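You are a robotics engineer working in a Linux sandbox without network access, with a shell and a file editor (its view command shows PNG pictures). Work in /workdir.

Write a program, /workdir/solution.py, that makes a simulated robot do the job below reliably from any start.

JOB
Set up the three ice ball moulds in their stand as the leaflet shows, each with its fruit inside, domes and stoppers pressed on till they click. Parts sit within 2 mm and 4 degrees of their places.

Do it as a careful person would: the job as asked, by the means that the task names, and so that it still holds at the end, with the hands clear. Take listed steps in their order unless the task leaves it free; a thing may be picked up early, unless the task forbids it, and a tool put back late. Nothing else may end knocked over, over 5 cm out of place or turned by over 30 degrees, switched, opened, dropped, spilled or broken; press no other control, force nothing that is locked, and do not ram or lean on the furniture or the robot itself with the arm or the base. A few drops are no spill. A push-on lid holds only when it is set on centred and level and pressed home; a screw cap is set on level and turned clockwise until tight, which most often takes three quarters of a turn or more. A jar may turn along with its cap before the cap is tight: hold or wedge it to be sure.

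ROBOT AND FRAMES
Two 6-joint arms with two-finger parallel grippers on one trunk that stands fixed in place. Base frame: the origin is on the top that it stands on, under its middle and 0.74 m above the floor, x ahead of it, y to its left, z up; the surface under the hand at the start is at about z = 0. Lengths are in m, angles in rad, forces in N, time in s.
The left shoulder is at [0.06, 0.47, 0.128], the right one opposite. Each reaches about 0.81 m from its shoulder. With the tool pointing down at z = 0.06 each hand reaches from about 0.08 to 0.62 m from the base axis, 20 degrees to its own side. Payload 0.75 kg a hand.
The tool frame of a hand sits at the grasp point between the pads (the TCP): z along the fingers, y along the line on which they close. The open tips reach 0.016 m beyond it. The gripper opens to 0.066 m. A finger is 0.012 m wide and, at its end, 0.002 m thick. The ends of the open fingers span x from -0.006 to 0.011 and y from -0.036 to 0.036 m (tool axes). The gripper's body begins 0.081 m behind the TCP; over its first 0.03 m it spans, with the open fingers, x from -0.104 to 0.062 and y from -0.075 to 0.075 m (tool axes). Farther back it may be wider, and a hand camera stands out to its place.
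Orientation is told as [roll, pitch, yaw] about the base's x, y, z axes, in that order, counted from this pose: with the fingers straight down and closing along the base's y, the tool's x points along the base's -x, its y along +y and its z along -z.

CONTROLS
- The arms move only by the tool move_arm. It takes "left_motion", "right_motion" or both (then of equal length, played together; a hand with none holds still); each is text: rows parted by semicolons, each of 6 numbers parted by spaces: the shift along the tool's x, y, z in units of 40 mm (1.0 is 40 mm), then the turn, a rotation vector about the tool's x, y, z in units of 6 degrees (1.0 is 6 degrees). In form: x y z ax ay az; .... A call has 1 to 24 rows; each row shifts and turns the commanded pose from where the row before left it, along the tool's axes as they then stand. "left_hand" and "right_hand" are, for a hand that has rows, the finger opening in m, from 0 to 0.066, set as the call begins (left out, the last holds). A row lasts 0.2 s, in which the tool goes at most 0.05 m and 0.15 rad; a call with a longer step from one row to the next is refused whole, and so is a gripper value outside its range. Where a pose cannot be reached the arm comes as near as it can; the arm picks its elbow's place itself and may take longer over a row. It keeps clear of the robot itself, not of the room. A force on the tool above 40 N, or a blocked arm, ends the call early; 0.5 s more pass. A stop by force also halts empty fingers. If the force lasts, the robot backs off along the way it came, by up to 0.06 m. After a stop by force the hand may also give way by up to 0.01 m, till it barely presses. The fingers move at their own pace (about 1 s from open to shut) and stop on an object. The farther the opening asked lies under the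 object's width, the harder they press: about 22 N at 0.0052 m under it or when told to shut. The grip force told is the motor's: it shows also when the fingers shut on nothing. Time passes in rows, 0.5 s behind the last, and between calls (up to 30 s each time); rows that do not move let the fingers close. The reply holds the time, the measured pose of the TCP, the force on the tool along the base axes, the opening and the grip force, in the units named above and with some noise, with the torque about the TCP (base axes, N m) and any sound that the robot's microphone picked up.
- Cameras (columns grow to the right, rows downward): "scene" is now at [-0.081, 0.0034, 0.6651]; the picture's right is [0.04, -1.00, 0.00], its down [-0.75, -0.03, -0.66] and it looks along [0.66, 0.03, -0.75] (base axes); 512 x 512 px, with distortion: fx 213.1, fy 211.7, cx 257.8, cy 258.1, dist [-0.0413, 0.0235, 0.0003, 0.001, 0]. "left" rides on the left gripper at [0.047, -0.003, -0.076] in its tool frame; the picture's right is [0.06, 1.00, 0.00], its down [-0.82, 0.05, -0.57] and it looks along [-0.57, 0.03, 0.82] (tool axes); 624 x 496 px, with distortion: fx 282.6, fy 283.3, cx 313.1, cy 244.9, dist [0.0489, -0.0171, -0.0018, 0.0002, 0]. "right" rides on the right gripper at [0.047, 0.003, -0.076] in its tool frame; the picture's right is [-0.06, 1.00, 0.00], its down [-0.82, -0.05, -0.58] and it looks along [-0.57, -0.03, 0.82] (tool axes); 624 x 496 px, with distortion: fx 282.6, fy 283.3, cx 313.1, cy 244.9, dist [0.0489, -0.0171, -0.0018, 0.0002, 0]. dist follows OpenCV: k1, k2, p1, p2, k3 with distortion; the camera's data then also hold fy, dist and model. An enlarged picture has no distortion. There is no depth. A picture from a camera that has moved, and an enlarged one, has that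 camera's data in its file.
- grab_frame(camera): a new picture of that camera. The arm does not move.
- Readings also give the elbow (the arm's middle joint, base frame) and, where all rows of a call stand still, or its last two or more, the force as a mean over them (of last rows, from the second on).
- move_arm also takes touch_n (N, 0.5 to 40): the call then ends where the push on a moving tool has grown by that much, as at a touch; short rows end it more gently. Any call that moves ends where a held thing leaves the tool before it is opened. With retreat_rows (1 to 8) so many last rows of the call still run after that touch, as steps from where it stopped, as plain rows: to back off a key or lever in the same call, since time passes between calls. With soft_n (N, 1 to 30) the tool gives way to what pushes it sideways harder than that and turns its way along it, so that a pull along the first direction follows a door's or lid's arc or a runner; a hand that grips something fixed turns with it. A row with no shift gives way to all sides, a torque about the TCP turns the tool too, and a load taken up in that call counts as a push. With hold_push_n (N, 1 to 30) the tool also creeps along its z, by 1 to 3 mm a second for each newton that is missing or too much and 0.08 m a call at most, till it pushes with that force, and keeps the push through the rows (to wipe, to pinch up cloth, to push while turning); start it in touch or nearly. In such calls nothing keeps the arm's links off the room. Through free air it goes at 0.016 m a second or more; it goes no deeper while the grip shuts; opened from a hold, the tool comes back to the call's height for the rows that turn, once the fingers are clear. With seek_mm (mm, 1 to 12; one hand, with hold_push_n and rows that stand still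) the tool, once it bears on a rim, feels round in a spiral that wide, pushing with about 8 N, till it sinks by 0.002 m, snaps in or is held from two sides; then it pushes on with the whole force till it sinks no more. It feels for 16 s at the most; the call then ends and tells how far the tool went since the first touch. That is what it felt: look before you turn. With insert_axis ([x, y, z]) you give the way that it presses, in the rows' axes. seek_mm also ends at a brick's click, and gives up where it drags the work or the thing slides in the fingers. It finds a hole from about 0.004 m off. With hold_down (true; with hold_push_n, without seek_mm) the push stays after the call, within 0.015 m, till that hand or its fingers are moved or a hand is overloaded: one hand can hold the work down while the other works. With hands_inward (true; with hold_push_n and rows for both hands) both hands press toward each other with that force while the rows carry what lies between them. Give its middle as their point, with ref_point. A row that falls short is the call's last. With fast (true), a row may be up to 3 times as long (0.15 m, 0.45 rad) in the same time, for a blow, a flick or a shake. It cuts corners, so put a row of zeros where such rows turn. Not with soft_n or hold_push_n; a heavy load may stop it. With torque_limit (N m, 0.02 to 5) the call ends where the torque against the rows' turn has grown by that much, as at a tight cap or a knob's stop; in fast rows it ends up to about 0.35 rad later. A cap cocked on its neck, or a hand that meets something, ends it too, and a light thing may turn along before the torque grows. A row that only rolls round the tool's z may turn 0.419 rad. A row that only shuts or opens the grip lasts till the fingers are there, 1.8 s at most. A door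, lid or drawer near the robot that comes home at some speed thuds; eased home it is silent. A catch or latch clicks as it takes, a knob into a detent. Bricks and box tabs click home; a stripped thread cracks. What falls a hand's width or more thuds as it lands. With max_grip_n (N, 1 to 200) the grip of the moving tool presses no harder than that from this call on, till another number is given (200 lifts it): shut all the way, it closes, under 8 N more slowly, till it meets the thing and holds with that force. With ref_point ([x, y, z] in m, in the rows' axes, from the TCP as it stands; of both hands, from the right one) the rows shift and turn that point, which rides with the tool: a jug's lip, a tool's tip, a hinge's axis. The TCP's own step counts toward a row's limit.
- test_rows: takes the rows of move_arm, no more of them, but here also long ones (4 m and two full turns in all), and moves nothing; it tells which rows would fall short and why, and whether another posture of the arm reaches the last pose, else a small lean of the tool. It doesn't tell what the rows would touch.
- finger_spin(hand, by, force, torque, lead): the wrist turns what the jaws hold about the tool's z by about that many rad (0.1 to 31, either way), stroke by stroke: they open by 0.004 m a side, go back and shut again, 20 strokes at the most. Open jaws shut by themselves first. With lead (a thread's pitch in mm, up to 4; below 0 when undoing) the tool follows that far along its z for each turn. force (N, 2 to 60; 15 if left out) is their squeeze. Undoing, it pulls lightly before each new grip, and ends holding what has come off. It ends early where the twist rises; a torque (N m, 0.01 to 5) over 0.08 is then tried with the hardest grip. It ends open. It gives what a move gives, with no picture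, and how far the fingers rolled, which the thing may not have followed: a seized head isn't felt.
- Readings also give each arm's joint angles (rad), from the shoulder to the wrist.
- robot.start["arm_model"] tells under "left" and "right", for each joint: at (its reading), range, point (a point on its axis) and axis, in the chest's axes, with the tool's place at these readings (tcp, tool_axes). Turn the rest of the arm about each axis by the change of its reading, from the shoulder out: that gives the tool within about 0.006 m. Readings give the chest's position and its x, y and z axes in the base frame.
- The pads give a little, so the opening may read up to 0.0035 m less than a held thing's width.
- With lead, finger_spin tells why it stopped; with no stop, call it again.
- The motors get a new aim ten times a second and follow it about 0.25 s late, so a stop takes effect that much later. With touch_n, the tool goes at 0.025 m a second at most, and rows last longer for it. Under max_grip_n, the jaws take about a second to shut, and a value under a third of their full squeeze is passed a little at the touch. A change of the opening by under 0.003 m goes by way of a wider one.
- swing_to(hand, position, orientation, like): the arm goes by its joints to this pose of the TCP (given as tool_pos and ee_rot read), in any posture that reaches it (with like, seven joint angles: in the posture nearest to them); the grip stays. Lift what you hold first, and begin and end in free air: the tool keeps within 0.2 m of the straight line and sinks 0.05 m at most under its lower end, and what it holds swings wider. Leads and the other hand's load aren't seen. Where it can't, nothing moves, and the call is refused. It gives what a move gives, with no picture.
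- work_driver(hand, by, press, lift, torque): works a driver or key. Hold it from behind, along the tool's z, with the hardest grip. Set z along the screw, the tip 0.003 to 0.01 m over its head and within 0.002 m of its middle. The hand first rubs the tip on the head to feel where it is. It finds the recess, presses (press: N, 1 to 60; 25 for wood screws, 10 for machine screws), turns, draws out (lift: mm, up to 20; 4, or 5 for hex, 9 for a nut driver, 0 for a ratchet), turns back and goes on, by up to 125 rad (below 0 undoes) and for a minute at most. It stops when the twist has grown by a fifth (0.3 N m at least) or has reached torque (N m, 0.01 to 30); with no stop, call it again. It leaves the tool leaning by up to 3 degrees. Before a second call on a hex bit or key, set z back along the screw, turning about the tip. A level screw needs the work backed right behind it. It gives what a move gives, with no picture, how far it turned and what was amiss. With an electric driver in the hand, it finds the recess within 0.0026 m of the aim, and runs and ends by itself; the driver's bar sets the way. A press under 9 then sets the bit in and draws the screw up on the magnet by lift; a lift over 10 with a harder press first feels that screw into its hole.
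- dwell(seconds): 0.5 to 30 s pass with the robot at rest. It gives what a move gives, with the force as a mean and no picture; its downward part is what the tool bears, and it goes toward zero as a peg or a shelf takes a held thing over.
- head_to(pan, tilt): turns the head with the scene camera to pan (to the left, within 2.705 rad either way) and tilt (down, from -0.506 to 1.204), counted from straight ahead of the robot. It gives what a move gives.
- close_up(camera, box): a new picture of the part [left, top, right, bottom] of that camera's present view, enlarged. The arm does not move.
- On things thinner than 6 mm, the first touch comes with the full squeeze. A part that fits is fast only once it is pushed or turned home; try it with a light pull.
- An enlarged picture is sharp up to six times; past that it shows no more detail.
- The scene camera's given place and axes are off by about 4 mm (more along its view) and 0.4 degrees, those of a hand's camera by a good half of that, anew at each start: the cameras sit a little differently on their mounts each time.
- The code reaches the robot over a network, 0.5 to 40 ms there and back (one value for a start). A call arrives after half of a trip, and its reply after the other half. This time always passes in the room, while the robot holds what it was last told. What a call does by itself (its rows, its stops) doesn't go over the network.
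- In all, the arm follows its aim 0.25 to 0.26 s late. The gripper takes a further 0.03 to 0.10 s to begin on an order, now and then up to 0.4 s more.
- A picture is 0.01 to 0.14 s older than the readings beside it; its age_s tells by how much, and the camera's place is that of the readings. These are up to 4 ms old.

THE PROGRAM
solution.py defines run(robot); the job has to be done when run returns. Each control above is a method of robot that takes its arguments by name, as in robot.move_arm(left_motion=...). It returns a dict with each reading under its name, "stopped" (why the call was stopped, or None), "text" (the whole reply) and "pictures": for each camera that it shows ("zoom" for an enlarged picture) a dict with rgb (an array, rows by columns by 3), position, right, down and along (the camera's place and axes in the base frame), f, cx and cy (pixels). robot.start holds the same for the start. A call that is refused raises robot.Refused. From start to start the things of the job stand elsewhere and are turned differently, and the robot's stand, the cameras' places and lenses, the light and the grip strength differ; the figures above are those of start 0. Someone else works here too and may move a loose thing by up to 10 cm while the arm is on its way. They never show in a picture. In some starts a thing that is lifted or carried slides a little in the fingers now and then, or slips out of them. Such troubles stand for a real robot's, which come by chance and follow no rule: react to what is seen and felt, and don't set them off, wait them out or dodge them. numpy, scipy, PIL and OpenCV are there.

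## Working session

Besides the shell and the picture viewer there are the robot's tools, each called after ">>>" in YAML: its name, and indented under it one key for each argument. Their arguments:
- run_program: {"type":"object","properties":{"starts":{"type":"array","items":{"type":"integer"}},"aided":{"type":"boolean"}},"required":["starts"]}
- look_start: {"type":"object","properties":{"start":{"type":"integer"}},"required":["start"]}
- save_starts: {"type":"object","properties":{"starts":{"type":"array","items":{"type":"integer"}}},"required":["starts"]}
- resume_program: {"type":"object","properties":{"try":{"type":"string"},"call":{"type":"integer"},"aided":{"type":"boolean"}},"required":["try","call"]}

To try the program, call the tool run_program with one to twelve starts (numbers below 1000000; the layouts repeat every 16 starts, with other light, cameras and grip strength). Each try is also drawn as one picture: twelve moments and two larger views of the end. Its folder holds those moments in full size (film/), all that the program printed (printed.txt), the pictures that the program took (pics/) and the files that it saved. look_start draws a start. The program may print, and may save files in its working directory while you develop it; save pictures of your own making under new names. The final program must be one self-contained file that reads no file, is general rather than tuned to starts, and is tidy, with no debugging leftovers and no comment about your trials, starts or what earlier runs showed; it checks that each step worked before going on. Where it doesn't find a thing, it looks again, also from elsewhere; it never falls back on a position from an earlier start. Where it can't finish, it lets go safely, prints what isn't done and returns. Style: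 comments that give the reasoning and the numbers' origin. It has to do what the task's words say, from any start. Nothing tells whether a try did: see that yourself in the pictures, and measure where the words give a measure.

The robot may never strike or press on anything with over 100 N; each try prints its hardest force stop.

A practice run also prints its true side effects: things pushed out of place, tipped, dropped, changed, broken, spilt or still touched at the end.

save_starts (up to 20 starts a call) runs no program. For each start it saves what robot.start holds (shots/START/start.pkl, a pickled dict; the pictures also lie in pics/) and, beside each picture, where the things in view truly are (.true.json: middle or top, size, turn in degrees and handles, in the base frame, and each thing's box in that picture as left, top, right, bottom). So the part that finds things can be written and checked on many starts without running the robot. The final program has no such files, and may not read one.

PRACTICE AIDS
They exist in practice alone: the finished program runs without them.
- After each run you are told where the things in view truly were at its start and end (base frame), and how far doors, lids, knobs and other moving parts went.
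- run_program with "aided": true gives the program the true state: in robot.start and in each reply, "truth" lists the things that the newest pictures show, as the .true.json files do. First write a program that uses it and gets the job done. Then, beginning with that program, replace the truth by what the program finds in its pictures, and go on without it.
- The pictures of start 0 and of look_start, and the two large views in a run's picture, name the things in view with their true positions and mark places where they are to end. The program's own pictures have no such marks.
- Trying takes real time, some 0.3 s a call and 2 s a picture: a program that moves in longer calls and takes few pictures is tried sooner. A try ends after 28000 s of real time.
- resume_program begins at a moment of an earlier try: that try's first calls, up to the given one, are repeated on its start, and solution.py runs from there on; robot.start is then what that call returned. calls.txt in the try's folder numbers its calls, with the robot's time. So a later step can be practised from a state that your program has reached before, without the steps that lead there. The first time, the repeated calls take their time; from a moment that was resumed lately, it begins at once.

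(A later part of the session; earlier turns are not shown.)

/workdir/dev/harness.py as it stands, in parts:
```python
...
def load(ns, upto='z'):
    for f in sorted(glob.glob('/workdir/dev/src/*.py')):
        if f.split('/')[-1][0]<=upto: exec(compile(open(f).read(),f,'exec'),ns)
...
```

```bash
cd /workdir; cat dev/src/g_job.py; cat dev/harness.py dev/live.py dev/sm.py dev/l.py dev/ed.py
```

```text
# ---------------------------------------------------------------- the job

ATTEMPTS = 9                              # for each part, set-downs on the way included
AWKWARD = 4                               # the cost of a plan that tilts the hand far or sets the part down


class Job:
    def __init__(self, robot):
        self.robot, self.bench = robot, Bench(robot)
        self.hands = [Hand(robot, side) for side in ("left", "right")]

    # -- getting about

    def make_room(self, hand):
        for other in self.hands:
            if other is not hand:
                self.park(other)

    def first_allowed(self, options):
        """The cheapest (cost, pose, hand) that the controller accepts, or None."""
        refused = []
        for cost, pose, hand in sorted(options, key=lambda option: option[0]):
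            if cost < MOST_COST and len(refused) < 12 and not any(
                    other is hand and gap_between(pose, bad)[1] < 20 * DEG for bad, other in refused):
                self.make_room(hand)
                if hand.allows([shifted(backed(pose, HOVER), 0.04 * UP), backed(pose, HOVER), pose]):
                    return cost, pose, hand
                dbg('  refused', hand.side, cost, hand.joints_for(pose))  #DBG
                refused.append((pose, hand))
        return None

    def go(self, hand, goal, opening=None):
        self.make_room(hand)
        self.move(hand, goal, opening)

    def move(self, hand, goal, opening=None):
        if not hand.exact:
            clear = hand.pose_at(hand.at_height(hand.joints, hand.pose[2, 3] + 0.03))
            with contextlib.suppress(Trouble):
                hand.follow([clear])
            hand.swing(clear)
        hand.follow(way_to(self.bench, hand, goal, opening or 0), stride=0.025 if hand.held else 0.045, opening=opening)

    def park(self, hand):
        if gap_between(hand.pose, hand.rest)[0] > 0.05:
            self.move(hand, hand.rest)

    def calibrate(self, hand):
        """Learn the arm's reading errors from pictures of the stand, taken in several postures."""
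        bench, sights = self.bench, []
        hand.align_camera()
        side = np.sign(hand.shoulder[1])
        x = max(0, 0.21 - bench.stand[0, 3])      # the gripper's body has to pass the mast
        for y, height, roll in ((0.07, 0.13, 0), (0.0, 0.11, 1.4), (0.06, 0.09, -1.4), (0.0, 0.12, -2.6),
                                (0.03, 0.1, 0.7), (0.05, 0.11, -0.7), (0.03, 0.12, 2.4), (0.0, 0.14, -2.0)):
            joints = hand.joints_for(pose_of(apply(bench.stand, [x, side * y, height]), TOOL_DOWN))
            pose = hand.pose_at(np.r_[joints[:5], roll])
            try:
                self.go(hand, pose)
                hand.settle(pose, -UP)
            except Trouble as trouble:  #DBG
                dbg('cal skip', trouble)  #DBG
                continue  #DBG
            except Trouble:
                continue
            seen, quality = fit_stand_widely(hand.look(), bench.stand, bench.mounted())
            dbg('cal', hand.side, quality, (seen - bench.stand)[:3, 3] / MM, turn_vector(seen[:3, :3] @ bench.stand[:3, :3].T) / DEG)  #DBG
            if quality > 0.4:
                sights.append((hand.joints, bench.stand @ inverse(seen) @ hand.pose))
                if hand.learn(sights) < 3 and len(sights) >= 4:
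                    dbg('  learnt', hand.learn(sights), hand.offsets * 1000, hand.shift / MM)  #DBG
                    hand.calibrated = True
                    return
        hand.learn([])
        raise Trouble(f"the {hand.side} camera does not make out the stand")

    # -- finding a part

    def look_at(self, point, distance, unlike=None):
        """Bring a hand's camera over the point, from another side than the pose `unlike`."""
        relief = self.bench.relief()
        options = [option for hand in self.hands for option in viewpoints(hand, relief, point, distance)]
        choice = self.first_allowed([(cost + 2 * (unlike is not None and pose[:3, 0] @ unlike[:3, 0] > -0.3), pose, hand)
                                for cost, pose, hand in options])
        if choice:
            self.go(choice[2], choice[1], FULL_OPEN)
            return choice[2]
        return None

    def search(self, part):
        """Whether a part that the survey missed is found: on its seat, enlarged, or by the hands."""
        bench = self.bench
        seat = (bench.stand @ bench.seat(part))[:3, 3] + UP * part.shape.height
        if part.lost_at is not None:
            hand = self.look_at(seat, HOVER)
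            if hand and bench.inspect(hand.look(), part):
                return True
        last = bench.stand[:3, 3] if part.lost_at is None else part.lost_at * [1, 1, 0]
        for hand in self.hands:
            self.park(hand)
        tiles = [np.array([x, y, 0]) for x in (0.1, 0.3, 0.5) for y in np.arange(-0.5, 0.6, 0.2)]
        tiles.sort(key=lambda tile: np.linalg.norm(tile - last))
        for tile in [last] + tiles:
            view = bench.scene_view(rectangle(tile, (0.13, 0.13)))
            if bench.pick_out(view, part, 0.005, tile):
                return True
        pose = None
        for spot in [last, last] + [apply(bench.stand, [0.02, y, 0]) for y in (0.04, -0.04) * 2] + tiles:
            hand = self.look_at(spot, 0.16, pose)
            if hand:
                pose = hand.pose
                if bench.pick_out(hand.look(), part, 0.008, spot):
                    return True
        return False

    def spot(self, hand, part):
        """Find the part anew with the hand's camera."""
        bench, expected = self.bench, part.middle
        if bench.is_on_seat(part):
            found = bench.inspect(hand.look(), part)
        else:
            view = hand.look(NEAR_VIEW)
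            found = bench.pick_out(view, part, 0.008, expected, 0.04)
            if found:
                dbg('  spot', (part.middle - expected) / MM, angle_between(part.pose[:3, 2], UP) / DEG)  #DBG
                show(view, [(part.pose, part.edges(apply(inverse(part.pose), view.eye)))])  #DBG
        if not found:
            part.pose, part.lost_at = None, expected
            part.missed_at.append(expected)
            part.grasps.append(hand.pose)
            raise Trouble(f"the {part.name} is not where it was seen")

    # -- taking it

    def hover_over(self, part):
        """Bring the best placed hand over the part; returns it and its pose for the grasp."""
        looking = None
        for _ in range(6):
            options = []
            for hand in self.hands:
                for cost, pose, _ in pick_options(self.bench, hand, part):
                    if looking:           # changing hand or posture has to be worth it
                        cost += 0.5 * gap_between(pose, hand.pose)[1] if hand is looking else 1.5
                    cost += sum(gap_between(pose, tried)[1] < 25 * DEG for tried in part.grasps)
                    options.append((cost, pose, hand))
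            if not looking and cheapest(options) > AWKWARD:
                # Before going to such lengths, make sure from above how it lies.
                looking = self.look_at(part.middle, HOVER + part.shape.height / 2, (part.grasps or [None])[-1])
                if looking:
                    self.spot(looking, part)
                    continue
            choice = self.first_allowed(options)
            if choice is None:
                raise Trouble(f"no hand gets at the {part.name}")
            cost, pose, hand = choice
            dbg(' plan', hand.side, cost, 'tilt', angle_between(pose[:3, 2], -UP) / DEG, 'lean', angle_between(pose[:3, 2], -squared(part)[:3, 2]) / DEG, hand.joints_for(pose))  #DBG
            shift, angle = gap_between(hand.pose, backed(pose, HOVER))
            if hand is looking and shift < 0.025 and angle < 18 * DEG:
                part.grasps.append(pose)
                return hand, pose
            self.go(hand, backed(pose, HOVER), FULL_OPEN)
            self.spot(hand, part)
            looking = hand
        raise Trouble(f"the {part.name} looks different from each side")

    def pick(self, part):
        """Close a hand on the part; returns that hand."""
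        hand, pose = self.hover_over(part)
        point = UP * part.grip.height
        # Line up with the fingertips just short of the part, and check once more where it lies.
        short = TIPS[2] - np.vstack(part.shape.placed(inverse(pose) @ part.pose))[:, 2].min() + 6 * MM
        for _ in range(5):
            hand.settle(backed(pose, short), pose[:3, 2], opening=open_width(part))
            if self.bench.is_on_seat(part):       # there it merges with its mould from so near
                break
            view, before = hand.look(NEAR_VIEW), squared(part)
            part.pose, _ = refine(view, before, part.edges, point, [0.003, 0.003, 0.001] + [3 * DEG] * 3, narrowing(12))
            show(view, [(part.pose, part.edges(apply(inverse(part.pose), view.eye)))])  #DBG
            outline = part.borne_out(view, part.pose)[0]
            if outline.sum() < 0.4 * len(outline) + 3:
                part.pose, part.lost_at = None, part.middle
                raise Trouble(f"the {part.name} has moved")
            pose = shifted(pose, apply(part.pose, point) - apply(before, point))
            miss = apply(inverse(hand.pose), backed(pose, short)[:3, 3])
            dbg('  near', outline.mean(), (apply(part.pose, point) - apply(before, point)) / MM, 'miss', miss / MM)  #DBG
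            if (np.abs(miss[:2]) < [1.7 * MM, 2.6 * MM]).all():        # the pads will centre it between them
                break
        # Whatever happens from here on, the part has to be looked for again.
        lying, part.pose, part.lost_at, part.clicked = squared(part), None, part.middle, False
        stopped = hand.slide(pose, touch_n=12)
        dbg('  down', stopped, apply(inverse(hand.pose), pose[:3, 3]) / MM, hand.force)  #DBG
        if stopped:
            raise Trouble(f"the fingers met something at the {part.name}")
        hand.grip(0, max_grip_n=8 if part.kind == "fruit" else 200)
        dbg('  width', hand.opening / MM, part.grip.width / MM)  #DBG
        if not -4.5 * MM < hand.opening - part.grip.width < 1.5 * MM:
            hand.grip(open_width(part))
            raise Trouble(f"the fingers did not close on the {part.name}")
        # The pads have centred it between them.
        grasp = inverse(hand.pose) @ lying
        rotation = turn_onto(grasp[:3, 2], grasp[:3, 2] * [1, 0, 1]) @ grasp[:3, :3]
        hand.held, hand.grasp = part, pose_of(apply(grasp, point) * [1, 0, 1] - rotation @ point, rotation)
        return hand

    # -- setting it in

    def let_go(self, hand, opening, way_out):
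        hand.held.lost_at, hand.held = hand.pose[:3, 3], None
        hand.grip(opening)
        hand.follow([shifted(hand.pose, distance * way_out) for distance in (0.025, HOVER)], stride=0.02)

    def line_up(self, hand, pose):
        """Hold the part just over its seat, true to the stand as the hand's camera sees it.

        Returns the tool's pose with the part home, and the direction in.
        """
        bench, part = self.bench, hand.held
        entry, stand = ENTRY[part.kind], bench.stand
        for attempt in range(7):
            gap = 4 * MM if attempt else 16 * MM
            hand.settle(shifted(pose, stand[:3, 2] * (entry + gap)), -stand[:3, 2])
            view = hand.look()
            hand.see_held(view, blends=part.kind == "stopper")
            stand, _, quality = fit_stand(view, stand, bench.mounted(), [0.003] * 3 + [0.012] * 3, 0.004)
            show(view, [(stand, stand_edges(apply(inverse(stand), view.eye), bench.mounted()))], same=True)  #DBG
            if quality < 0.35:
                raise Trouble("the stand is not where it was seen")
            seat, now = stand @ bench.seat(part), hand.pose @ hand.grasp
            if part.kind == "fruit":
                foot = apply(now, part.shape.middle) - UP * part.shape.radius
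                tilt, home = 0, shifted(now, seat[:3, 3] - foot)
            else:
                foot, tilt = now[:3, 3], angle_between(now[:3, 2], seat[:3, 2])
                home = pose_of(seat[:3, 3], turn_onto(now[:3, 2], seat[:3, 2]) @ now[:3, :3])
            pose, miss = home @ inverse(hand.grasp), apply(inverse(seat), foot)
            dbg('  line', quality, (apply(stand, SOCKETS[part.colour]) - apply(bench.stand, SOCKETS[part.colour])) / MM, turn_vector(stand[:3, :3] @ bench.stand[:3, :3].T) / DEG, 'miss', (miss - UP * (entry + gap)) / MM, tilt / DEG)  #DBG
            # The chamfers take up 2.3 mm (stopper) to 3.5 mm (dome); the way in adds about one.
            leeway = (0.8 if part.kind == "stopper" else 1.2) + 0.15 * attempt
            if attempt and np.linalg.norm(miss[:2]) < leeway * MM and tilt < 2 * DEG:
                return pose, -stand[:3, 2]
        raise Trouble(f"the {part.name} does not come true over its seat")

    def press(self, hand, pose, way_in):
        """Push the held part in until a cup has arrived or the others click; returns whether so."""
        part, clicks = hand.held, hand.clicks

        def height():
            return (pose - hand.pose)[:3, 3] @ way_in

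        def is_home():
            # A cup that is caught on its socket's rim stands 11 mm high or more.
            return hand.clicks > clicks or part.kind == "cup" and height() < 5.5 * MM

        try:
            # The arm is soft: each millimetre that it is held up adds about a newton.
            for aim in np.arange(ENTRY[part.kind] - 3 * MM, -6.5 * MM, -4 * MM):
                stopped = hand.slide(shifted(pose, -way_in * aim), stride=0.003)
                dbg('   press', aim / MM, stopped, (hand.pose - pose)[:3, 3] / MM, hand.force, is_home())  #DBG
                if stopped or hand.clicks > clicks or height() > aim + 4 * MM or part.kind == "cup" and height() < 1.5 * MM:
                    break
            # Silicone clings to a chamfer, and more force would only rock the part in the pads.
            for force in (10, 16):
                if not is_home():
                    hand.seek(way_in, force)
                    dbg('   seek', force, (hand.pose - pose)[:3, 3] / MM, hand.force, is_home(), self.robot.log[-1][2]['stopped'])  #DBG
        finally:
            part.clicked = hand.clicks > clicks
        return is_home()

    def set_in(self, hand, pose):
        """Returns whether the part is in place afterwards."""
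        part = hand.held
        for _ in range(3):
            self.go(hand, shifted(pose, UP * (ENTRY[part.kind] + 22 * MM)))
            pose, way_in = self.line_up(hand, pose)
            if part.kind == "fruit":
                # The fingers fit into the cup until the fruit is 12 mm over the bowl's bottom.
                hand.slide(shifted(pose, -way_in * 12 * MM))
                self.let_go(hand, part.grip.width + 4 * MM, -way_in)
                hand.grip(FULL_OPEN)
                break
            if self.press(hand, pose, way_in):
                self.let_go(hand, open_width(part), -hand.pose[:3, 2])
                break
            hand.slide(shifted(pose, -way_in * (ENTRY[part.kind] + 12 * MM)))
        else:
            for under in list(self.bench.placed):
                if (part.kind, under.kind, under.colour) == ("dome", "cup", part.colour):
                    self.bench.doubt(under)
            raise Trouble(f"the {part.name} does not go in")
        dbg(self.bench.inspect(hand.look(), part)) if part.clicked else 0  #DBG
        return part.clicked or self.bench.inspect(hand.look(), part) and self.bench.is_home(part)

    def set_down(self, hand):
        """Set the held part down on a free spot, from where the next grasp can take it home."""
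        part = hand.held
        choice = self.first_allowed(relay_options(self.bench, self.bench.relief(), hand, self.hands))
        dbg(' relay', choice and (choice[0], choice[1][:3, 3]))  #DBG
        if choice is None:
            raise Trouble(f"there is nowhere to set the {part.name} down")
        lying = choice[1] @ hand.grasp
        self.go(hand, shifted(choice[1], 0.025 * UP))
        with contextlib.suppress(Trouble):
            hand.see_held(hand.look())
        pose = lying @ inverse(hand.grasp)
        hand.settle(shifted(pose, 0.01 * UP), -UP)
        hand.slide(shifted(pose, -2 * MM * UP), stride=0.003)
        dbg('  set down', (hand.pose - pose)[:3, 3] / MM, hand.force)  #DBG
        self.let_go(hand, open_width(part), -hand.pose[:3, 2])

    def deliver(self, hand):
        """Take the held part to its seat, if this hand can; returns whether it is in place."""
        bench, part = self.bench, hand.held
        hand.follow([shifted(hand.pose, 0.025 * UP)], stride=0.015)
        hand.see_held(hand.look())
        relief = bench.relief()
        options = [option for hold in holds_of(hand) for option in seat_options(bench, relief, hand, part, hold)]
        choice = self.first_allowed([option for option in options if option[0] < RELAY_COST + 1])
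        dbg(' seat', cheapest(options), choice and hand.joints_for(choice[1]))  #DBG
        if choice:
            return self.set_in(hand, choice[1])
        self.set_down(hand)
        return False

    def mount(self, part):
        """One attempt to get the part home, from wherever it is; returns whether it is there."""
        bench = self.bench
        if part.pose is None:
            if not (self.search(part) or part.clicked):
                raise Trouble(f"the {part.name} is nowhere to be seen")
        elif bench.is_on_seat(part):
            hand = self.look_at(part.middle, HOVER + part.shape.height / 2)
            if hand:
                self.spot(hand, part)
        if part.clicked and (part.pose is None or bench.is_on_seat(part)):
            return True
        return part.kind in ("cup", "fruit") and bench.is_home(part) or self.deliver(self.pick(part))

    # -- the whole

    def clear_away(self):
        """Put down what is held, and park both hands."""
        for hand in self.hands:
            if hand.held:
                try:
                    self.set_down(hand)
                except (Trouble, self.robot.Refused):
                    if hand.held:         # lower it onto whatever lies beneath
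                        relief, points = self.bench.relief(), apply(hand.pose, hand.outline(hand.opening))
                        drop = min(point[2] - relief.height_at(point) for point in points)
                        hand.slide(shifted(hand.pose, -UP * max(0, drop - 2 * MM)))
                        self.let_go(hand, open_width(hand.held), UP)
        for hand in self.hands:
            self.park(hand)

    def prepare(self):
        """Clear the view, look the table over, and calibrate the arms the first time."""
        self.clear_away()
        self.bench.survey()
        for hand in self.hands:
            if not hand.calibrated:
                self.calibrate(hand)

    def do(self):
        """Work through the parts in the leaflet's order: cups, fruit, domes, stoppers."""
        bench, attempts = self.bench, collections.Counter()
        for hand in self.hands:
            hand.swing(hand.rest)
        while attempts[None] < ATTEMPTS:
            part = None
            try:
                self.prepare()
                part = next((part for part in bench.loose if bench.is_due(part) and attempts[part] < ATTEMPTS), None)
                if part is None:
                    return
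                dbg('==', part.name)  #DBG
                if self.mount(part):
                    bench.placed.append(part)
                    continue
            except (Trouble, self.robot.Refused) as trouble:
                print(f"Looking again: {trouble}.")
                dbg('!!', trouble)  #DBG
            attempts[part] += 1


def run(robot):
    job = Job(robot)
    try:
        job.do()
    finally:
        try:
            job.clear_away()
        except (Trouble, robot.Refused) as trouble:
            print(f"The hands are not parked: {trouble}.")
        missing = [part.name for part in job.bench.loose]
        print("Not in place: " + ", ".join(missing) + "." if missing else "All three moulds are set up.")
import pickle, numpy as np, cv2, glob, sys
def load(ns, upto='z'):
    for f in sorted(glob.glob('/workdir/dev/src/*.py')):
        if f.split('/')[-1][0]<=upto: exec(compile(open(f).read(),f,'exec'),ns)
class Logged:
    def __init__(s,robot):
        s._r=robot; s.start=robot.start; s.Refused=robot.Refused; s.tag=None; s.log=[]; s._add('start',{},robot.start)
    def _add(s,name,k,r):
        r=dict(r); r['pictures']={c:{**p,'rgb':cv2.imencode('.png',np.asarray(p['rgb']))[1]} for c,p in r.get('pictures',{}).items()}
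        s.log.append((name,k,r,s.tag))
    def __getattr__(s,name):
        def f(**k):
            r=getattr(s._r,name)(**k); s._add(name,k,r); return r
        return f
    def save(s):
        for i in range(0,len(s.log),100): pickle.dump(s.log[i:i+100],open(f'log{i//100:02d}.pkl','wb'))
def readlog(run):
    L=[l for f in sorted(glob.glob((f'/workdir/runs/{run}' if '/' not in run else run)+'/log*.pkl')) for l in pickle.load(open(f,'rb'))]
    for l in L:
        for p in l[2]['pictures'].values(): p['png']=p.pop('rgb')
    return L
def picture(l,key=None):
    p=l[2]['pictures']; p=dict(p[key] if key else list(p.values())[0]); p['rgb']=cv2.imdecode(p['png'],1); return p
import os,traceback,time
class Dev:
    """debug hooks shared by live runs and replays"""
    def __init__(s,ns,out='.'):
        s.ns=ns; s.n=0; s.out=out; s.im=None; s.robot=None; s.f=open(out+'/dbg.txt','w'); os.makedirs(out+'/dbg',exist_ok=True); ns['dbg']=s.dbg; ns['show']=s.show
    def dbg(s,*a):
        def f(x):
            if isinstance(x,np.ndarray): return '['+' '.join(f'{v:.1f}' if abs(x).max()>3.2 else f'{v:.2f}' for v in x.ravel())+']'
            if isinstance(x,(float,np.floating)): return f'{x:.2f}'
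            if isinstance(x,(list,tuple)): return '('+', '.join(map(f,x))+')'
            return str(x)
        print(len(s.robot.log)-1,*map(f,a),file=s.f,flush=True)
    def show(s,view,items,same=False):
        if not same: s.im=cv2.resize(np.clip(view.rgb,0,255).astype(np.uint8)[...,::-1],None,fx=1.5,fy=1.5)
        for pose,groups in items:
            for e in groups:
                for p in view.project(s.ns['apply'](pose,e.points)):
                    if (p>0).all() and (p<view.size-1).all() and not view.hidden[int(p[1]),int(p[0])]:
                        cv2.circle(s.im,tuple(int(v) for v in np.round(((p+.5)*1.5-.5)*8)),9,(0,255,0) if same else (0,255,255),-1,cv2.LINE_AA,3)
        cv2.imwrite(f'{s.out}/dbg/{len(s.robot.log)-1:03d}.jpg',s.im)
def live(robot):
    ns={}; load(ns); d=Dev(ns); d.robot=r=Logged(robot); open('src.txt','w').write(source())
    try: ns['run'](r)
    except Exception: traceback.print_exc(limit=-3,file=sys.stdout)
    finally: r.save()
class Replay:
    class Refused(Exception): pass
    def __init__(s,L):
        s.L=L; s.log=[]; s.start=s._next('start')
    def _next(s,name):
        l=s.L[len(s.log)]; assert l[0]==name,(len(s.log),l[0],name); s.log.append(l); r=dict(l[2]); r['pictures']={c:picture(l,c) for c in l[2]['pictures']}; return r
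    def __getattr__(s,name): return lambda **k:s._next(name)

import types
def source(): return ''.join(open(f).read() for f in sorted(glob.glob('/workdir/dev/src/*.py')))
def module(text=None):
    m=types.ModuleType('sol'); sys.modules['sol']=m
    if text is None: load(m.__dict__)
    else: exec(compile(text,'src.txt','exec'),m.__dict__)
    return m.__dict__
class Enough(BaseException): pass
def snapshots(run,calls,hook=None):
    """replay a run with its own source; pickle the job as it stands just before each call+1"""
    ns=module(open(f'/workdir/runs/{run}/src.txt').read()); ns['dbg']=ns['show']=lambda *a,**k:None
    r=Replay(readlog(run)); job=ns['Job'](r); nxt=r._next; os.makedirs('/workdir/dev/snap',exist_ok=True)
    def step(name):
        n=len(r.log)-1
        if n in calls:
            f=sys._getframe(); loc={}
            while f:
                if f.f_code.co_filename=='src.txt': loc.setdefault(f.f_code.co_name,{k:v for k,v in f.f_locals.items() if isinstance(v,(np.ndarray,float,int,ns['Part'],ns['Hand']))})
                f=f.f_back
            p=pickle.Pickler(open(f'/workdir/dev/snap/{run}_{n}.pkl','wb')); p.persistent_id=lambda o:'robot' if o is r else None; p.dump((job,loc))
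            if n==max(calls): raise Enough
        return nxt(name)
    r._next=step
    if hook: hook(ns,job,r)
    try: job.do()
    except Enough: pass
def restore(run,call,robot,out='.'):
    ns=module(); d=Dev(ns,out); d.robot=robot
    u=pickle.Unpickler(open(f'/workdir/dev/snap/{run}_{call}.pkl','rb')); u.persistent_load=lambda i:robot
    job,loc=u.load(); return ns,job,loc
def resume(robot,run,call,fn):
    r=Logged(robot); ns,job,loc=restore(run,call,r)
    try: fn(ns,job,loc,r)
    except Exception: traceback.print_exc(limit=-3,file=sys.stdout)
    finally: r.save()
if __name__=='__main__': snapshots(sys.argv[1],[int(a) for a in sys.argv[2:]])
import sys; sys.path.insert(0,'/workdir/dev')
import harness
def run(robot): harness.live(robot)
# short summary of runs: troubles, seeks, relays, final truth
import sys,re,glob
for run in sys.argv[1:]:
  for d in sorted(glob.glob(f'/workdir/runs/{run}*')):
    print('#####',d.split('/')[-1]); cur=None; line=''
    for l in open(d+'/dbg.txt'):
        w=l.split()
        if w[1]=='==': print(line); line=f'{w[0]} {" ".join(w[2:])}:'; n=0
        elif w[1]=='plan': pl=f'{w[2][0]}{float(w[3]):.1f}/{float(w[7]):.0f}'; line+='' if line.endswith(pl) else ' '+pl
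        elif w[1]=='near': line+=' n'
        elif w[1]=='line': line+=' l'
        elif w[1]=='press': line+='p'
        elif w[1]=='seek': line+=' SEEK'+('+' if 'True' in l else '-')
        elif w[1]=='relay': line+=' RELAY'
        elif w[1]=='doubt': line+=' DOUBT '+' '.join(w[2:])
        elif w[1]=='refused': line+=' r'
        elif w[1]=='!!': line+=f' !!{w[0]} '+' '.join(w[2:])
    print(line)
from data import *
L=harness.readlog(sys.argv[1])
for i in map(int,sys.argv[2:]):
    n,k,r,_=L[i]; side='left' if any('left' in str(x) for x in list(k)+list(k.values())) else 'right'
    print('--',i,n,{a:(b if 'motion' not in a else f"{b.count(';')+1} rows") for a,b in k.items()})
    print(' | '.join(x for x in r['text'].split('\n') if not x.startswith(('chest','head','left' if side=='right' else 'right')) and 'elbow' not in x and 'allow' not in x))
def edit(p,*pairs):
    p='/workdir/dev/src/'+p; s=open(p).read()
    for a,b in pairs:
        if isinstance(a,tuple):
            i=s.index(a[0]); j=s.index(a[1],i) if a[1] else len(s); s=s[:i]+b+s[j:]
        else:
            assert a in s,a; s=s.replace(a,b)
    open(p,'w').write(s)
```

```bash
cd /workdir; cp dev/live.py solution.py; cd dev; python3 -c "
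import harness
ns={}; harness.load(ns); print('ok')"; nproc; free -g; df -h /workdir | tail -1; ls /workdir/runs | tail -30
```

```text
ok
2
               total        used        free      shared  buff/cache   available
Mem:               3           0           3           0           0           3
Swap:              0           0           0
/dev/vda        252G  2.1G   80G   3% /
011_start45
011_start5
011_start55
012_start0
013_start0
014_start0
015_start0
016_start0
017_start0
018_start0
018_start2
019_start0
020_start0
021_start0
022_start2
023_start0
024_start2
024_start6
024_start7
024_start8
025_start6
025_start7
025_start8
026_start1
026_start3
026_start4
026_start5
026_start8
026_start9
027_start1
```

>>> run_program:
  starts: [1,10,11,12]
  aided: true

```text
start 1: the program ran to its end; ended at 1060 s after 707 calls; force stops 1, the hardest at 42 N; side effects: none; picture: runs/028_start1/film.png
truly, at the start (base frame, m): mould cup middle [0.42, -0.02, 0.018], turned 41.0 degrees; cherry middle [0.231, 0.393, 0.022], turned 87.0 degrees; mould cup middle [0.174, 0.079, 0.018], turned 179.0 degrees; melon ball middle [0.371, 0.286, 0.023], turned -85.0 degrees; mould cup middle [0.425, 0.178, 0.018], turned 73.0 degrees; green grape middle [0.315, 0.462, 0.01], turned -151.0 degrees; mould dome middle [0.301, -0.377, 0.021], turned 46.0 degrees; mould stopper middle [0.417, -0.291, 0.023], turned -34.0 degrees; mould dome middle [0.403, 0.089, 0.021], turned -72.0 degrees; mould stopper middle [0.186, -0.043, 0.012], turned 123.0 degrees; mould dome middle [0.324, -0.23, 0.032], turned 173.0 degrees; mould stopper middle [0.432, -0.087, 0.012], turned 162.0 degrees; ice mould stand middle [0.28, 0.05, 0.012], turned -90.0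 degrees; ice ball moulds leaflet middle [0.578, 0.046, 0.133], turned -89.0 degrees; dome board middle [0.323, -0.204, 0.01], turned -92.0 degrees; fruit board middle [0.325, 0.318, 0.007], turned -90.0 degrees
truly, at the end (base frame, m): mould cup middle [0.285, 0.126, 0.028], turned 43.0 degrees; mould cup middle [0.285, 0.05, 0.028], turned -148.0 degrees; melon ball middle [0.285, 0.05, 0.028], turned -113.0 degrees; mould cup middle [0.284, -0.026, 0.028], turned 85.0 degrees; mould dome middle [0.285, 0.126, 0.06], turned 141.0 degrees; mould stopper middle [0.285, 0.126, 0.083], turned -10.0 degrees; mould dome middle [0.285, 0.05, 0.06], turned -72.0 degrees; mould stopper middle [0.165, -0.077, 0.009], turned 59.0 degrees; mould dome middle [0.284, -0.026, 0.06], turned -161.0 degrees; mould stopper middle [0.284, -0.026, 0.083], turned -174.0 degrees; fruit board middle [0.325, 0.318, 0.007], turned -90.0 degrees; dome board middle [0.323, -0.204, 0.01], turned -92.0 degrees; checked tea towel middle [0.267, 0.699, 0.019], its own corners [[0.354, 0.665, 0.01], [0.28, 0.741, 0.001], [0.174, 0.782, 0.001], [0.284, 0.634, 0.042]], 20% lying open; cocktail napkin middle [0.105, 0.698, 0.015], its own corners [[0.082, 0.72, 0.004], [0.071, 0.82, 0.001], [0.094, 0.636, 0.033], [0.187, 0.652, 0.001]], 32% lying open
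Looking again: the blue cup slipped out of the fingers.
Looking again: the left arm was stopped near its goal: stopped in row 8 (left hand): the force on the tool passed its limit at 42 N (the readings are from after the stop); the commanded pose is now the measured one.
Looking again: the pink stopper looks different from each side.
Looking again: the pink stopper looks different from each side.
Looking again: the pink stopper looks different from each side.
Looking again: the pink stopper looks different from each side.
Looking again: the pink stopper looks different from each side.
Looking again: the pink stopper looks different from each side.
Looking again: the pink stopper looks different from each side.
Not in place: pink stopper.

start 10: the program ran to its end; ended at 453 s after 442 calls; force stops 0; side effects: none; picture: runs/028_start10/film.png
truly, at the start (base frame, m): mould cup middle [0.4, 0.343, 0.024], turned 78.0 degrees; cherry middle [0.345, 0.178, 0.011], turned 77.0 degrees; mould cup middle [0.282, 0.328, 0.029], turned 26.0 degrees; melon ball middle [0.175, 0.401, 0.023], turned -13.0 degrees; mould cup middle [0.136, 0.277, 0.018], turned 25.0 degrees; green grape middle [0.358, 0.47, 0.01], turned 96.0 degrees; mould dome middle [0.124, -0.194, 0.021], turned -49.0 degrees; mould stopper middle [0.362, -0.266, 0.023], turned 136.0 degrees; mould dome middle [0.346, -0.198, 0.032], turned -87.0 degrees; mould stopper middle [0.19, -0.26, 0.023], turned -70.0 degrees; mould dome middle [0.375, 0.055, 0.021], turned -168.0 degrees; mould stopper middle [0.122, -0.098, 0.012], turned 64.0 degrees; ice mould stand middle [0.23, 0.05, 0.012], turned -90.0 degrees; ice ball moulds leaflet middle [0.553, 0.083, 0.133], turned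 -92.0 degrees; fruit board middle [0.275, 0.318, 0.007], turned -90.0 degrees; dome board middle [0.275, -0.218, 0.01], turned -90.0 degrees
truly, at the end (base frame, m): mould cup middle [0.235, 0.126, 0.028], turned -13.0 degrees; cherry middle [0.235, 0.125, 0.027], turned 92.0 degrees; mould cup middle [0.235, 0.049, 0.028], turned -5.0 degrees; melon ball middle [0.175, 0.401, 0.023], turned -14.0 degrees; mould cup middle [0.235, -0.027, 0.028], turned -9.0 degrees; green grape middle [0.235, -0.026, 0.026], turned 19.0 degrees; mould dome middle [0.235, 0.126, 0.06], turned -94.0 degrees; mould stopper middle [0.235, 0.126, 0.083], turned -150.0 degrees; mould dome middle [0.346, -0.198, 0.032], turned -88.0 degrees; mould stopper middle [0.19, -0.26, 0.023], turned -70.0 degrees; mould dome middle [0.235, -0.027, 0.06], turned -156.0 degrees; mould stopper middle [0.235, -0.027, 0.083], turned 4.0 degrees; fruit board middle [0.275, 0.318, 0.007], turned -90.0 degrees; dome board middle [0.275, -0.218, 0.01], turned -90.0 degrees; checked tea towel middle [0.217, 0.699, 0.019], its own corners [[0.304, 0.665, 0.01], [0.23, 0.741, 0.001], [0.124, 0.782, 0.001], [0.234, 0.634, 0.042]], 20% lying open; ice ball moulds leaflet middle [0.553, 0.083, 0.133], turned -92.0 degrees
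Looking again: no hand gets at the melon ball.
Looking again: no hand gets at the melon ball.
Looking again: no hand gets at the melon ball.
Looking again: no hand gets at the melon ball.
Looking again: no hand gets at the melon ball.
Looking again: no hand gets at the melon ball.
Looking again: no hand gets at the melon ball.
Looking again: no hand gets at the melon ball.
Looking again: no hand gets at the melon ball.
Not in place: melon ball, pink dome, pink stopper.

start 11: the program ran to its end; ended at 545 s after 401 calls; force stops 0; side effects: none; picture: runs/028_start11/film.png
truly, at the start (base frame, m): mould cup middle [0.143, 0.349, 0.018], turned -16.0 degrees; cherry middle [0.399, 0.408, 0.011], turned -19.0 degrees; mould cup middle [0.241, 0.44, 0.026], turned -141.0 degrees; melon ball middle [0.191, 0.182, 0.012], turned -174.0 degrees; mould cup middle [0.35, 0.069, 0.018], turned 53.0 degrees; green grape middle [0.139, 0.27, 0.01], turned -71.0 degrees; mould dome middle [0.382, -0.325, 0.027], turned 19.0 degrees; mould stopper middle [0.225, -0.358, 0.012], turned 41.0 degrees; mould dome middle [0.121, -0.092, 0.021], turned -146.0 degrees; mould stopper middle [0.222, -0.115, 0.023], turned 38.0 degrees; mould dome middle [0.275, -0.181, 0.032], turned -172.0 degrees; mould stopper middle [0.294, -0.281, 0.023], turned -127.0 degrees; dome board middle [0.275, -0.218, 0.01], turned -90.0 degrees; ice ball moulds leaflet middle [0.514, 0.045, 0.133], turned -93.0 degrees; ice mould stand middle [0.23, 0.05, 0.012], turned -90.0 degrees; fruit board middle [0.275, 0.318, 0.007], turned -90.0 degrees
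truly, at the end (base frame, m): mould cup middle [0.235, 0.126, 0.028], turned -32.0 degrees; cherry middle [0.235, 0.126, 0.027], turned -83.0 degrees; mould cup middle [0.235, 0.05, 0.028], turned 55.0 degrees; mould cup middle [0.236, -0.026, 0.028], turned 24.0 degrees; mould dome middle [0.235, 0.126, 0.06], turned 110.0 degrees; mould stopper middle [0.235, 0.126, 0.083], turned 56.0 degrees; mould dome middle [0.235, 0.05, 0.06], turned -146.0 degrees; mould stopper middle [0.235, 0.05, 0.083], turned 39.0 degrees; mould dome middle [0.236, -0.026, 0.06], turned -126.0 degrees; mould stopper middle [0.236, -0.026, 0.083], turned -155.0 degrees; fruit board middle [0.275, 0.318, 0.007], turned -90.0 degrees; dome board middle [0.275, -0.218, 0.01], turned -90.0 degrees; checked tea towel middle [0.217, 0.699, 0.019], its own corners [[0.304, 0.665, 0.01], [0.23, 0.741, 0.001], [0.124, 0.782, 0.001], [0.234, 0.634, 0.042]], 20% lying open; ice ball moulds leaflet middle [0.514, 0.045, 0.133], turned -93.0 degrees
Looking again: the teal dome has moved.
All three moulds are set up.

start 12: the program ran to its end; ended at 555 s after 398 calls; force stops 0; side effects: none; picture: runs/028_start12/film.png
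truly, at the start (base frame, m): mould cup middle [0.431, 0.405, 0.029], turned 103.0 degrees; cherry middle [0.253, 0.404, 0.022], turned -100.0 degrees; mould cup middle [0.417, 0.254, 0.029], turned -67.0 degrees; melon ball middle [0.357, 0.102, 0.012], turned 89.0 degrees; mould cup middle [0.232, 0.482, 0.018], turned -113.0 degrees; green grape middle [0.172, 0.236, 0.01], turned -168.0 degrees; mould dome middle [0.202, -0.374, 0.026], turned 158.0 degrees; mould stopper middle [0.438, -0.334, 0.012], turned 75.0 degrees; mould dome middle [0.174, -0.065, 0.021], turned 55.0 degrees; mould stopper middle [0.345, -0.387, 0.009], turned 11.0 degrees; mould dome middle [0.346, -0.174, 0.032], turned -95.0 degrees; mould stopper middle [0.43, -0.036, 0.012], turned -36.0 degrees; ice mould stand middle [0.28, 0.05, 0.012], turned -90.0 degrees; dome board middle [0.306, -0.256, 0.01], turned -78.0 degrees; ice ball moulds leaflet middle [0.596, 0.063, 0.133], turned -94.0 degrees; fruit board middle [0.338, 0.339, 0.007], turned -88.0 degrees
truly, at the end (base frame, m): mould cup middle [0.285, 0.127, 0.028], turned 12.0 degrees; mould cup middle [0.285, 0.05, 0.028], turned -97.0 degrees; melon ball middle [0.286, 0.051, 0.028], turned 43.0 degrees; mould cup middle [0.285, -0.025, 0.028], turned -129.0 degrees; mould dome middle [0.285, 0.127, 0.06], turned 14.0 degrees; mould stopper middle [0.285, 0.127, 0.083], turned -29.0 degrees; mould dome middle [0.285, 0.05, 0.06], turned 85.0 degrees; mould stopper middle [0.285, 0.05, 0.083], turned 46.0 degrees; mould dome middle [0.285, -0.025, 0.06], turned -81.0 degrees; mould stopper middle [0.285, -0.025, 0.083], turned -18.0 degrees; fruit board middle [0.338, 0.339, 0.007], turned -88.0 degrees; dome board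 middle [0.306, -0.256, 0.01], turned -78.0 degrees; checked tea towel middle [0.267, 0.7, 0.019], its own corners [[0.354, 0.665, 0.01], [0.28, 0.741, 0.001], [0.174, 0.782, 0.001], [0.284, 0.634, 0.042]], 20% lying open; cocktail napkin middle [0.105, 0.698, 0.015], its own corners [[0.082, 0.72, 0.004], [0.071, 0.82, 0.001], [0.094, 0.636, 0.033], [0.187, 0.652, 0.001]], 32% lying open; ice mould stand middle [0.28, 0.05, 0.012], turned -90.0 degrees
All three moulds are set up.
```

```bash
cd /workdir/dev; python3 sm.py 028_start1 | cut -c1-260 | head -80
```

```text
##### 028_start1

34 blue cup: l1.4/20 l1.5/20 n l l !!55 the blue cup slipped out of the fingers
61 blue cup:
69 pink cup: l0.5/0 n l lpppp
97 teal cup: l0.8/10 n l lpp SEEK+
126 cherry: l0.8/0 l0.9/0 n l l
152 melon ball: l0.6/0 n l l
178 grape: l1.3/0 n l l
204 blue dome: r1.5/20 n l lppp
232 pink dome: l0.0/0 n l lpp SEEK+
261 teal dome: r0.0/0 n n l lp SEEK+
291 blue stopper: r2.2/20 r2.0/20 n n l l l l l lp SEEK+
333 pink stopper: l0.3/0 l0.4/0 n l l lpp SEEK- SEEK- l l l l !!368 the left arm was stopped near its goal: stopped in row 8 (left hand): the force on the tool passed its limit at 42 N (the readings are from after the stop); the commanded pose is now the measu
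383 pink stopper: r10.4/90 n n RELAY
407 pink stopper: r r r10.5/90 r r r10.5/90 r r r10.5/90 r r r10.5/90 r r r10.5/90 !!440 the pink stopper looks different from each side
445 pink stopper: r r r10.5/90 r r r10.5/90 r r r10.5/90 r r r10.5/90 r r r10.5/90 !!478 the pink stopper looks different from each side
483 pink stopper: r r r10.5/90 r r r10.5/90 r r r10.5/90 r r r10.5/90 r r r10.5/90 !!516 the pink stopper looks different from each side
521 pink stopper: r r r10.5/90 r r r10.5/90 r r r10.5/90 r r r10.5/90 r r r10.5/90 !!554 the pink stopper looks different from each side
559 pink stopper: r r r10.5/90 r r r10.5/90 r r r10.5/90 r r r10.5/90 r r r10.5/90 !!592 the pink stopper looks different from each side
597 pink stopper: r r r10.5/90 r r r10.5/90 r r r10.5/90 r r r10.5/90 r r r10.5/90 !!630 the pink stopper looks different from each side
635 pink stopper: r r r10.5/90 r r r10.5/90 r r r10.5/90 r r r10.5/90 r r r10.5/90 !!668 the pink stopper looks different from each side
673 teal stopper: r0.6/0 n n l l l lppp
##### 028_start10

34 blue cup: l0.7/0 n l lpppp
66 pink cup: l0.5/0 n l lppp SEEK+
96 teal cup: l0.6/0 n l lpppp
124 cherry: l0.8/0 n l l
150 melon ball: r r r r r r r r r r r r !!162 no hand gets at the melon ball
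166 melon ball: r r r r r r r r r r r r !!178 no hand gets at the melon ball
182 melon ball: r r r r r r r r r r r r !!194 no hand gets at the melon ball
198 melon ball: r r r r r r r r r r r r !!210 no hand gets at the melon ball
214 melon ball: r r r r r r r r r r r r !!226 no hand gets at the melon ball
230 melon ball: r r r r r r r r r r r r !!242 no hand gets at the melon ball
246 melon ball: r r r r r r r r r r r r !!258 no hand gets at the melon ball
262 melon ball: r r r r r r r r r r r r !!274 no hand gets at the melon ball
278 melon ball: r r r r r r r r r r r r !!290 no hand gets at the melon ball
294 grape: l1.2/0 n l l
321 blue dome: r1.2/20 n l l lpp
350 teal dome: l0.1/0 n l lpp SEEK- SEEK+
380 blue stopper: r1.5/20 n l l l lpppp
413 teal stopper: r0.3/0 n n l lppp
##### 028_start11

35 blue cup: r r l0.6/0 n l lpppp
69 pink cup: l0.8/10 l0.9/10 n l lpp SEEK+
99 teal cup: l0.6/0 n l lppppp
129 cherry: l0.8/0 n l l
156 melon ball: l0.6/0 n l l
182 grape: l1.2/0 n l l
208 blue dome: r0.8/20 n l l lppp
239 pink dome: r0.2/10 n l lpp
265 teal dome: r0.0/0 !!271 the teal dome has moved
276 teal dome: r0.0/0 n l l lppp
305 blue stopper: r1.6/20 n l l l l lpp SEEK+
341 pink stopper: r0.5/10 r0.6/10 n l l lppp
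371 teal stopper: r0.3/0 n n l lpppp
##### 028_start12

34 blue cup: l0.6/0 n l lpppp
66 pink cup: l0.5/0 n l lppppp
95 teal cup: l0.7/0 n l lpppp
124 cherry: l0.8/0 n l l
150 melon ball: l0.6/0 n n l l
178 grape: l1.3/0 n l l
203 blue dome: r1.4/20 r1.5/20 n n l lp SEEK+
236 pink dome: l0.2/10 n l lppp
263 teal dome: r0.0/0 n l lppp SEEK+
293 blue stopper: r2.2/20 n n l l lpp SEEK+
328 pink stopper: r6.3/40 r5.5/40 n n l l lpppp SEEK+
369 teal stopper: r0.5/10 n l l lppp
```

View /workdir/runs/028_start1/film.png

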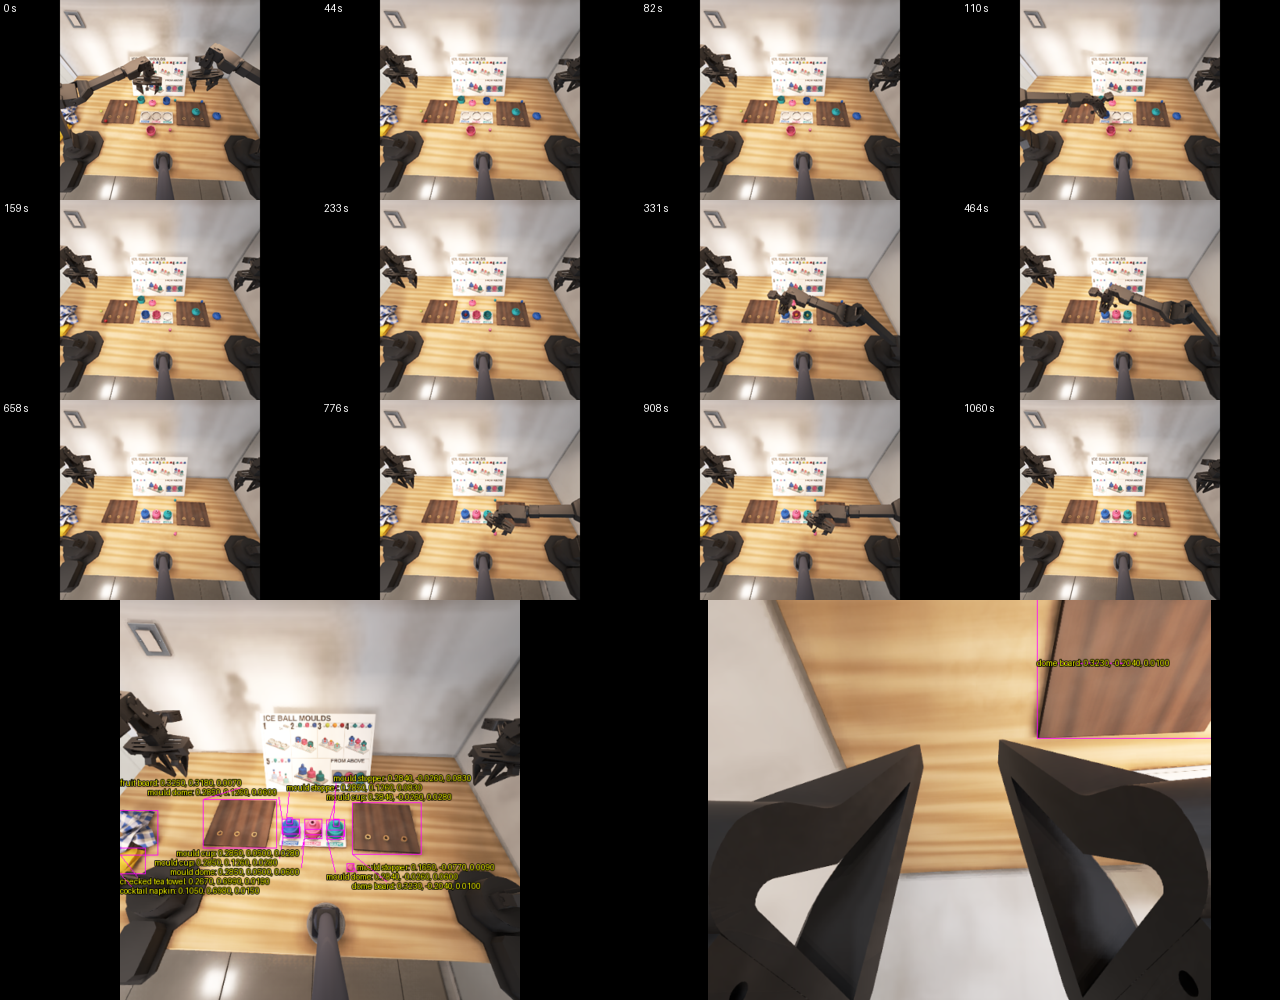

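```bash
cd /workdir/dev; awk '$1>=333 && $1<=425' ../runs/028_start1/dbg.txt | cut -c1-220
```

```text
333    hole -0.15
333    on seat 0.82 0.82
333    on seat 0.82 0.82
333 == pink stopper
334  plan left 0.35 tilt 0.00 lean 0.00 [-1.30 0.73 1.11 -0.05 1.33 0.02]
334   ways (66) 
336   sight ((1.20, pink stopper, 2, 2))
336   spot [-1.40 0.67 -0.00] 1.62
337  plan left 0.36 tilt 0.00 lean 0.00 [-1.30 0.73 1.12 -0.05 1.33 0.01]
339   near 0.65 [0.78 0.27 0.43] miss [0.97 -1.44 -2.13]
340   down None [0.61 -0.99 0.56] [0.00 -0.70 1.40]
341   width 16.60 17.60
343   held 0.35 0.61 [5.4 -0.0 -7.4] [-0.0 -18.5 0.0]
343    taken [2.47 0.11 -1.49]
344  seat 0.92 [-0.91 0.55 1.24 -0.35 1.52 -1.12]
344   ways (41, 53, 54, 53, 78) [59.7 84.9 98.2 117.0 124.7 125.9]
347   held 0.01 0.25 [-4.7 0.0 1.5] [-0.00 0.00 -0.00]
347   line 0.58 [0.53 1.69 -0.41] [0.22 0.05 0.31] miss [2.09 -2.04 -0.87] 0.41
349   held 0.01 0.29 [-4.9 0.2 -2.3] [0.00 0.00 0.00]
349   line 0.57 [0.15 1.18 0.38] [0.16 -0.02 0.26] miss [0.23 1.53 0.93] 0.09
351   held 0.01 0.17 [-2.3 -0.1 -8.2] [-0.00 -0.00 -0.00]
351   line 0.60 [0.05 1.32 -0.17] [0.20 -0.08 0.14] miss [-0.64 -0.55 -1.25] 0.26
352    press 5.80 None [-0.2 -0.8 8.6] [-0.3 -0.2 5.6] False
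353    press 1.80 None [2.5 0.5 6.5] [1.4 0.9 11.9] False
354    seek 10 [4.6 1.2 2.6] [-0.8 -0.8 10.9] False None
355    seek 16 [4.0 0.9 2.3] [0.4 1.7 8.1] False None
358   ways (18, 63, 64, 64, 51, 52, 52) [137.2 125.7]
361   held 0.01 0.32 [-7.7 0.1 2.6] [0.00 0.00 0.00]
361    taken [4.6 -0.4 -18.7]
361   line 0.61 [0.02 1.67 -0.08] [0.33 0.05 0.17] miss [1.9 -1.2 17.8] 0.30
363   held 0.01 0.32 [-6.1 0.3 4.2] [-0.00 0.00 -0.00]
363    taken [2.6 -0.1 -9.9]
363   line 0.63 [0.41 1.51 -0.74] [0.27 -0.05 0.13] miss [-1.3 -3.2 23.7] 1.19
365   held 0.00 0.31 [4.2 0.1 -0.2] [0.00 -0.00 0.00]
365    taken [-3.0 0.5 12.9]
365   line 0.58 [0.04 0.77 0.00] [0.30 0.12 0.05] miss [2.1 -1.7 3.4] 1.74
367   held 0.00 0.25 [2.6 -0.2 -7.4] [-0.00 0.00 -0.00]
367   line 0.59 [1.04 0.57 0.59] [0.12 -0.03 0.16] miss [2.0 -1.7 3.2] 0.87
368 !! the left arm was stopped near its goal: stopped in row 8 (left hand): the force on the tool passed its limit at 42 N (the readings are from after the stop); the commanded pose is now the measured one
369  relay (22.22, [0.16 0.03 0.01])
371   ways (40, 58, 40, 43) [131.1 116.5 116.5 99.5 75.4 48.4 45.3]
374   held 0.01 0.41 [-0.7 -0.4 5.9] [0.00 -0.01 0.00]
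374    taken [-0.2 -0.4 4.9]
376   set down [-0.6 -0.3 3.8] [-0.5 0.1 15.0]
378   ways (60) 
383    hole -0.15
383    on seat 0.82 0.82
383    on seat 0.82 0.82
383 == pink stopper
384   ways (56) 
386   sight ((1.20, pink stopper, -1, 91))
386   spot [-0.28 0.40 -0.38] 90.63
387  plan right 10.41 tilt 0.00 lean 90.00 [1.36 0.66 1.27 0.05 1.17 -0.13]
389   near 0.86 [0.69 0.10 -0.26] miss [-2.68 0.78 -1.58]
391   near 0.86 [-0.10 -0.21 -0.71] miss [-0.58 0.98 -0.02]
392   down None [0.24 -1.74 1.00] [-0.10 1.10 0.30]
393   width 16.40 17.60
395   held 0.12 0.74 [-1.58 -0.12 0.17] [0.00 -0.04 -0.01]
395    taken [-0.86 -0.06 -1.26]
395  seat inf None
396  relay (6.14, [0.16 -0.08 0.02])
396   ways (16, 18, 18, 18, 76, 92, 99) [48.4 48.4 48.4 48.4 48.4 48.4 48.3 48.3 48.3 48.3]
398   held 0.59 0.73 [-0.73 -0.08 1.60] [-0.00 -0.04 0.01]
398    taken [-0.29 -0.05 0.71]
400   set down [-0.22 -0.63 -0.48] [1.1 -0.7 5.6]
402   ways (44) 
407    hole -0.16
407    on seat 0.81 0.81
407    on seat 0.82 0.82
407 == pink stopper
408   ways (43) 
410   sight ((1.22, pink stopper, -1, 92))
410   spot [-0.24 1.21 -0.02] 91.97
411   refused right 5.87 [1.65 0.68 1.52 -0.62 1.52 2.52]
411   ways (43) 
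413   refused left 7.20 [-1.62 0.63 1.60 1.12 0.87 -1.88]
414  plan right 10.51 tilt 0.00 lean 90.00 [1.31 0.33 1.84 0.05 0.93 1.96]
414   ways (42) 
416   sight ((1.21, pink stopper, -1, 92))
416   spot [-0.67 -0.93 -0.05] 91.65
417   refused right 5.83 [1.65 0.67 1.53 -0.62 1.52 2.52]
417   ways (44) 
419   refused left 7.16 [-1.62 0.64 1.59 1.12 0.87 -1.88]
420  plan right 10.51 tilt 0.00 lean 90.00 [1.32 0.33 1.84 0.05 0.93 1.96]
420   ways (42) 
422   sight ((1.20, pink stopper, -2, 92))
422   spot [-0.08 0.08 0.06] 92.10
423   refused right 5.83 [1.65 0.67 1.53 -0.62 1.52 2.52]
423   ways (44) 
425   refused left 7.16 [-1.62 0.63 1.60 1.12 0.87 -1.88]
```

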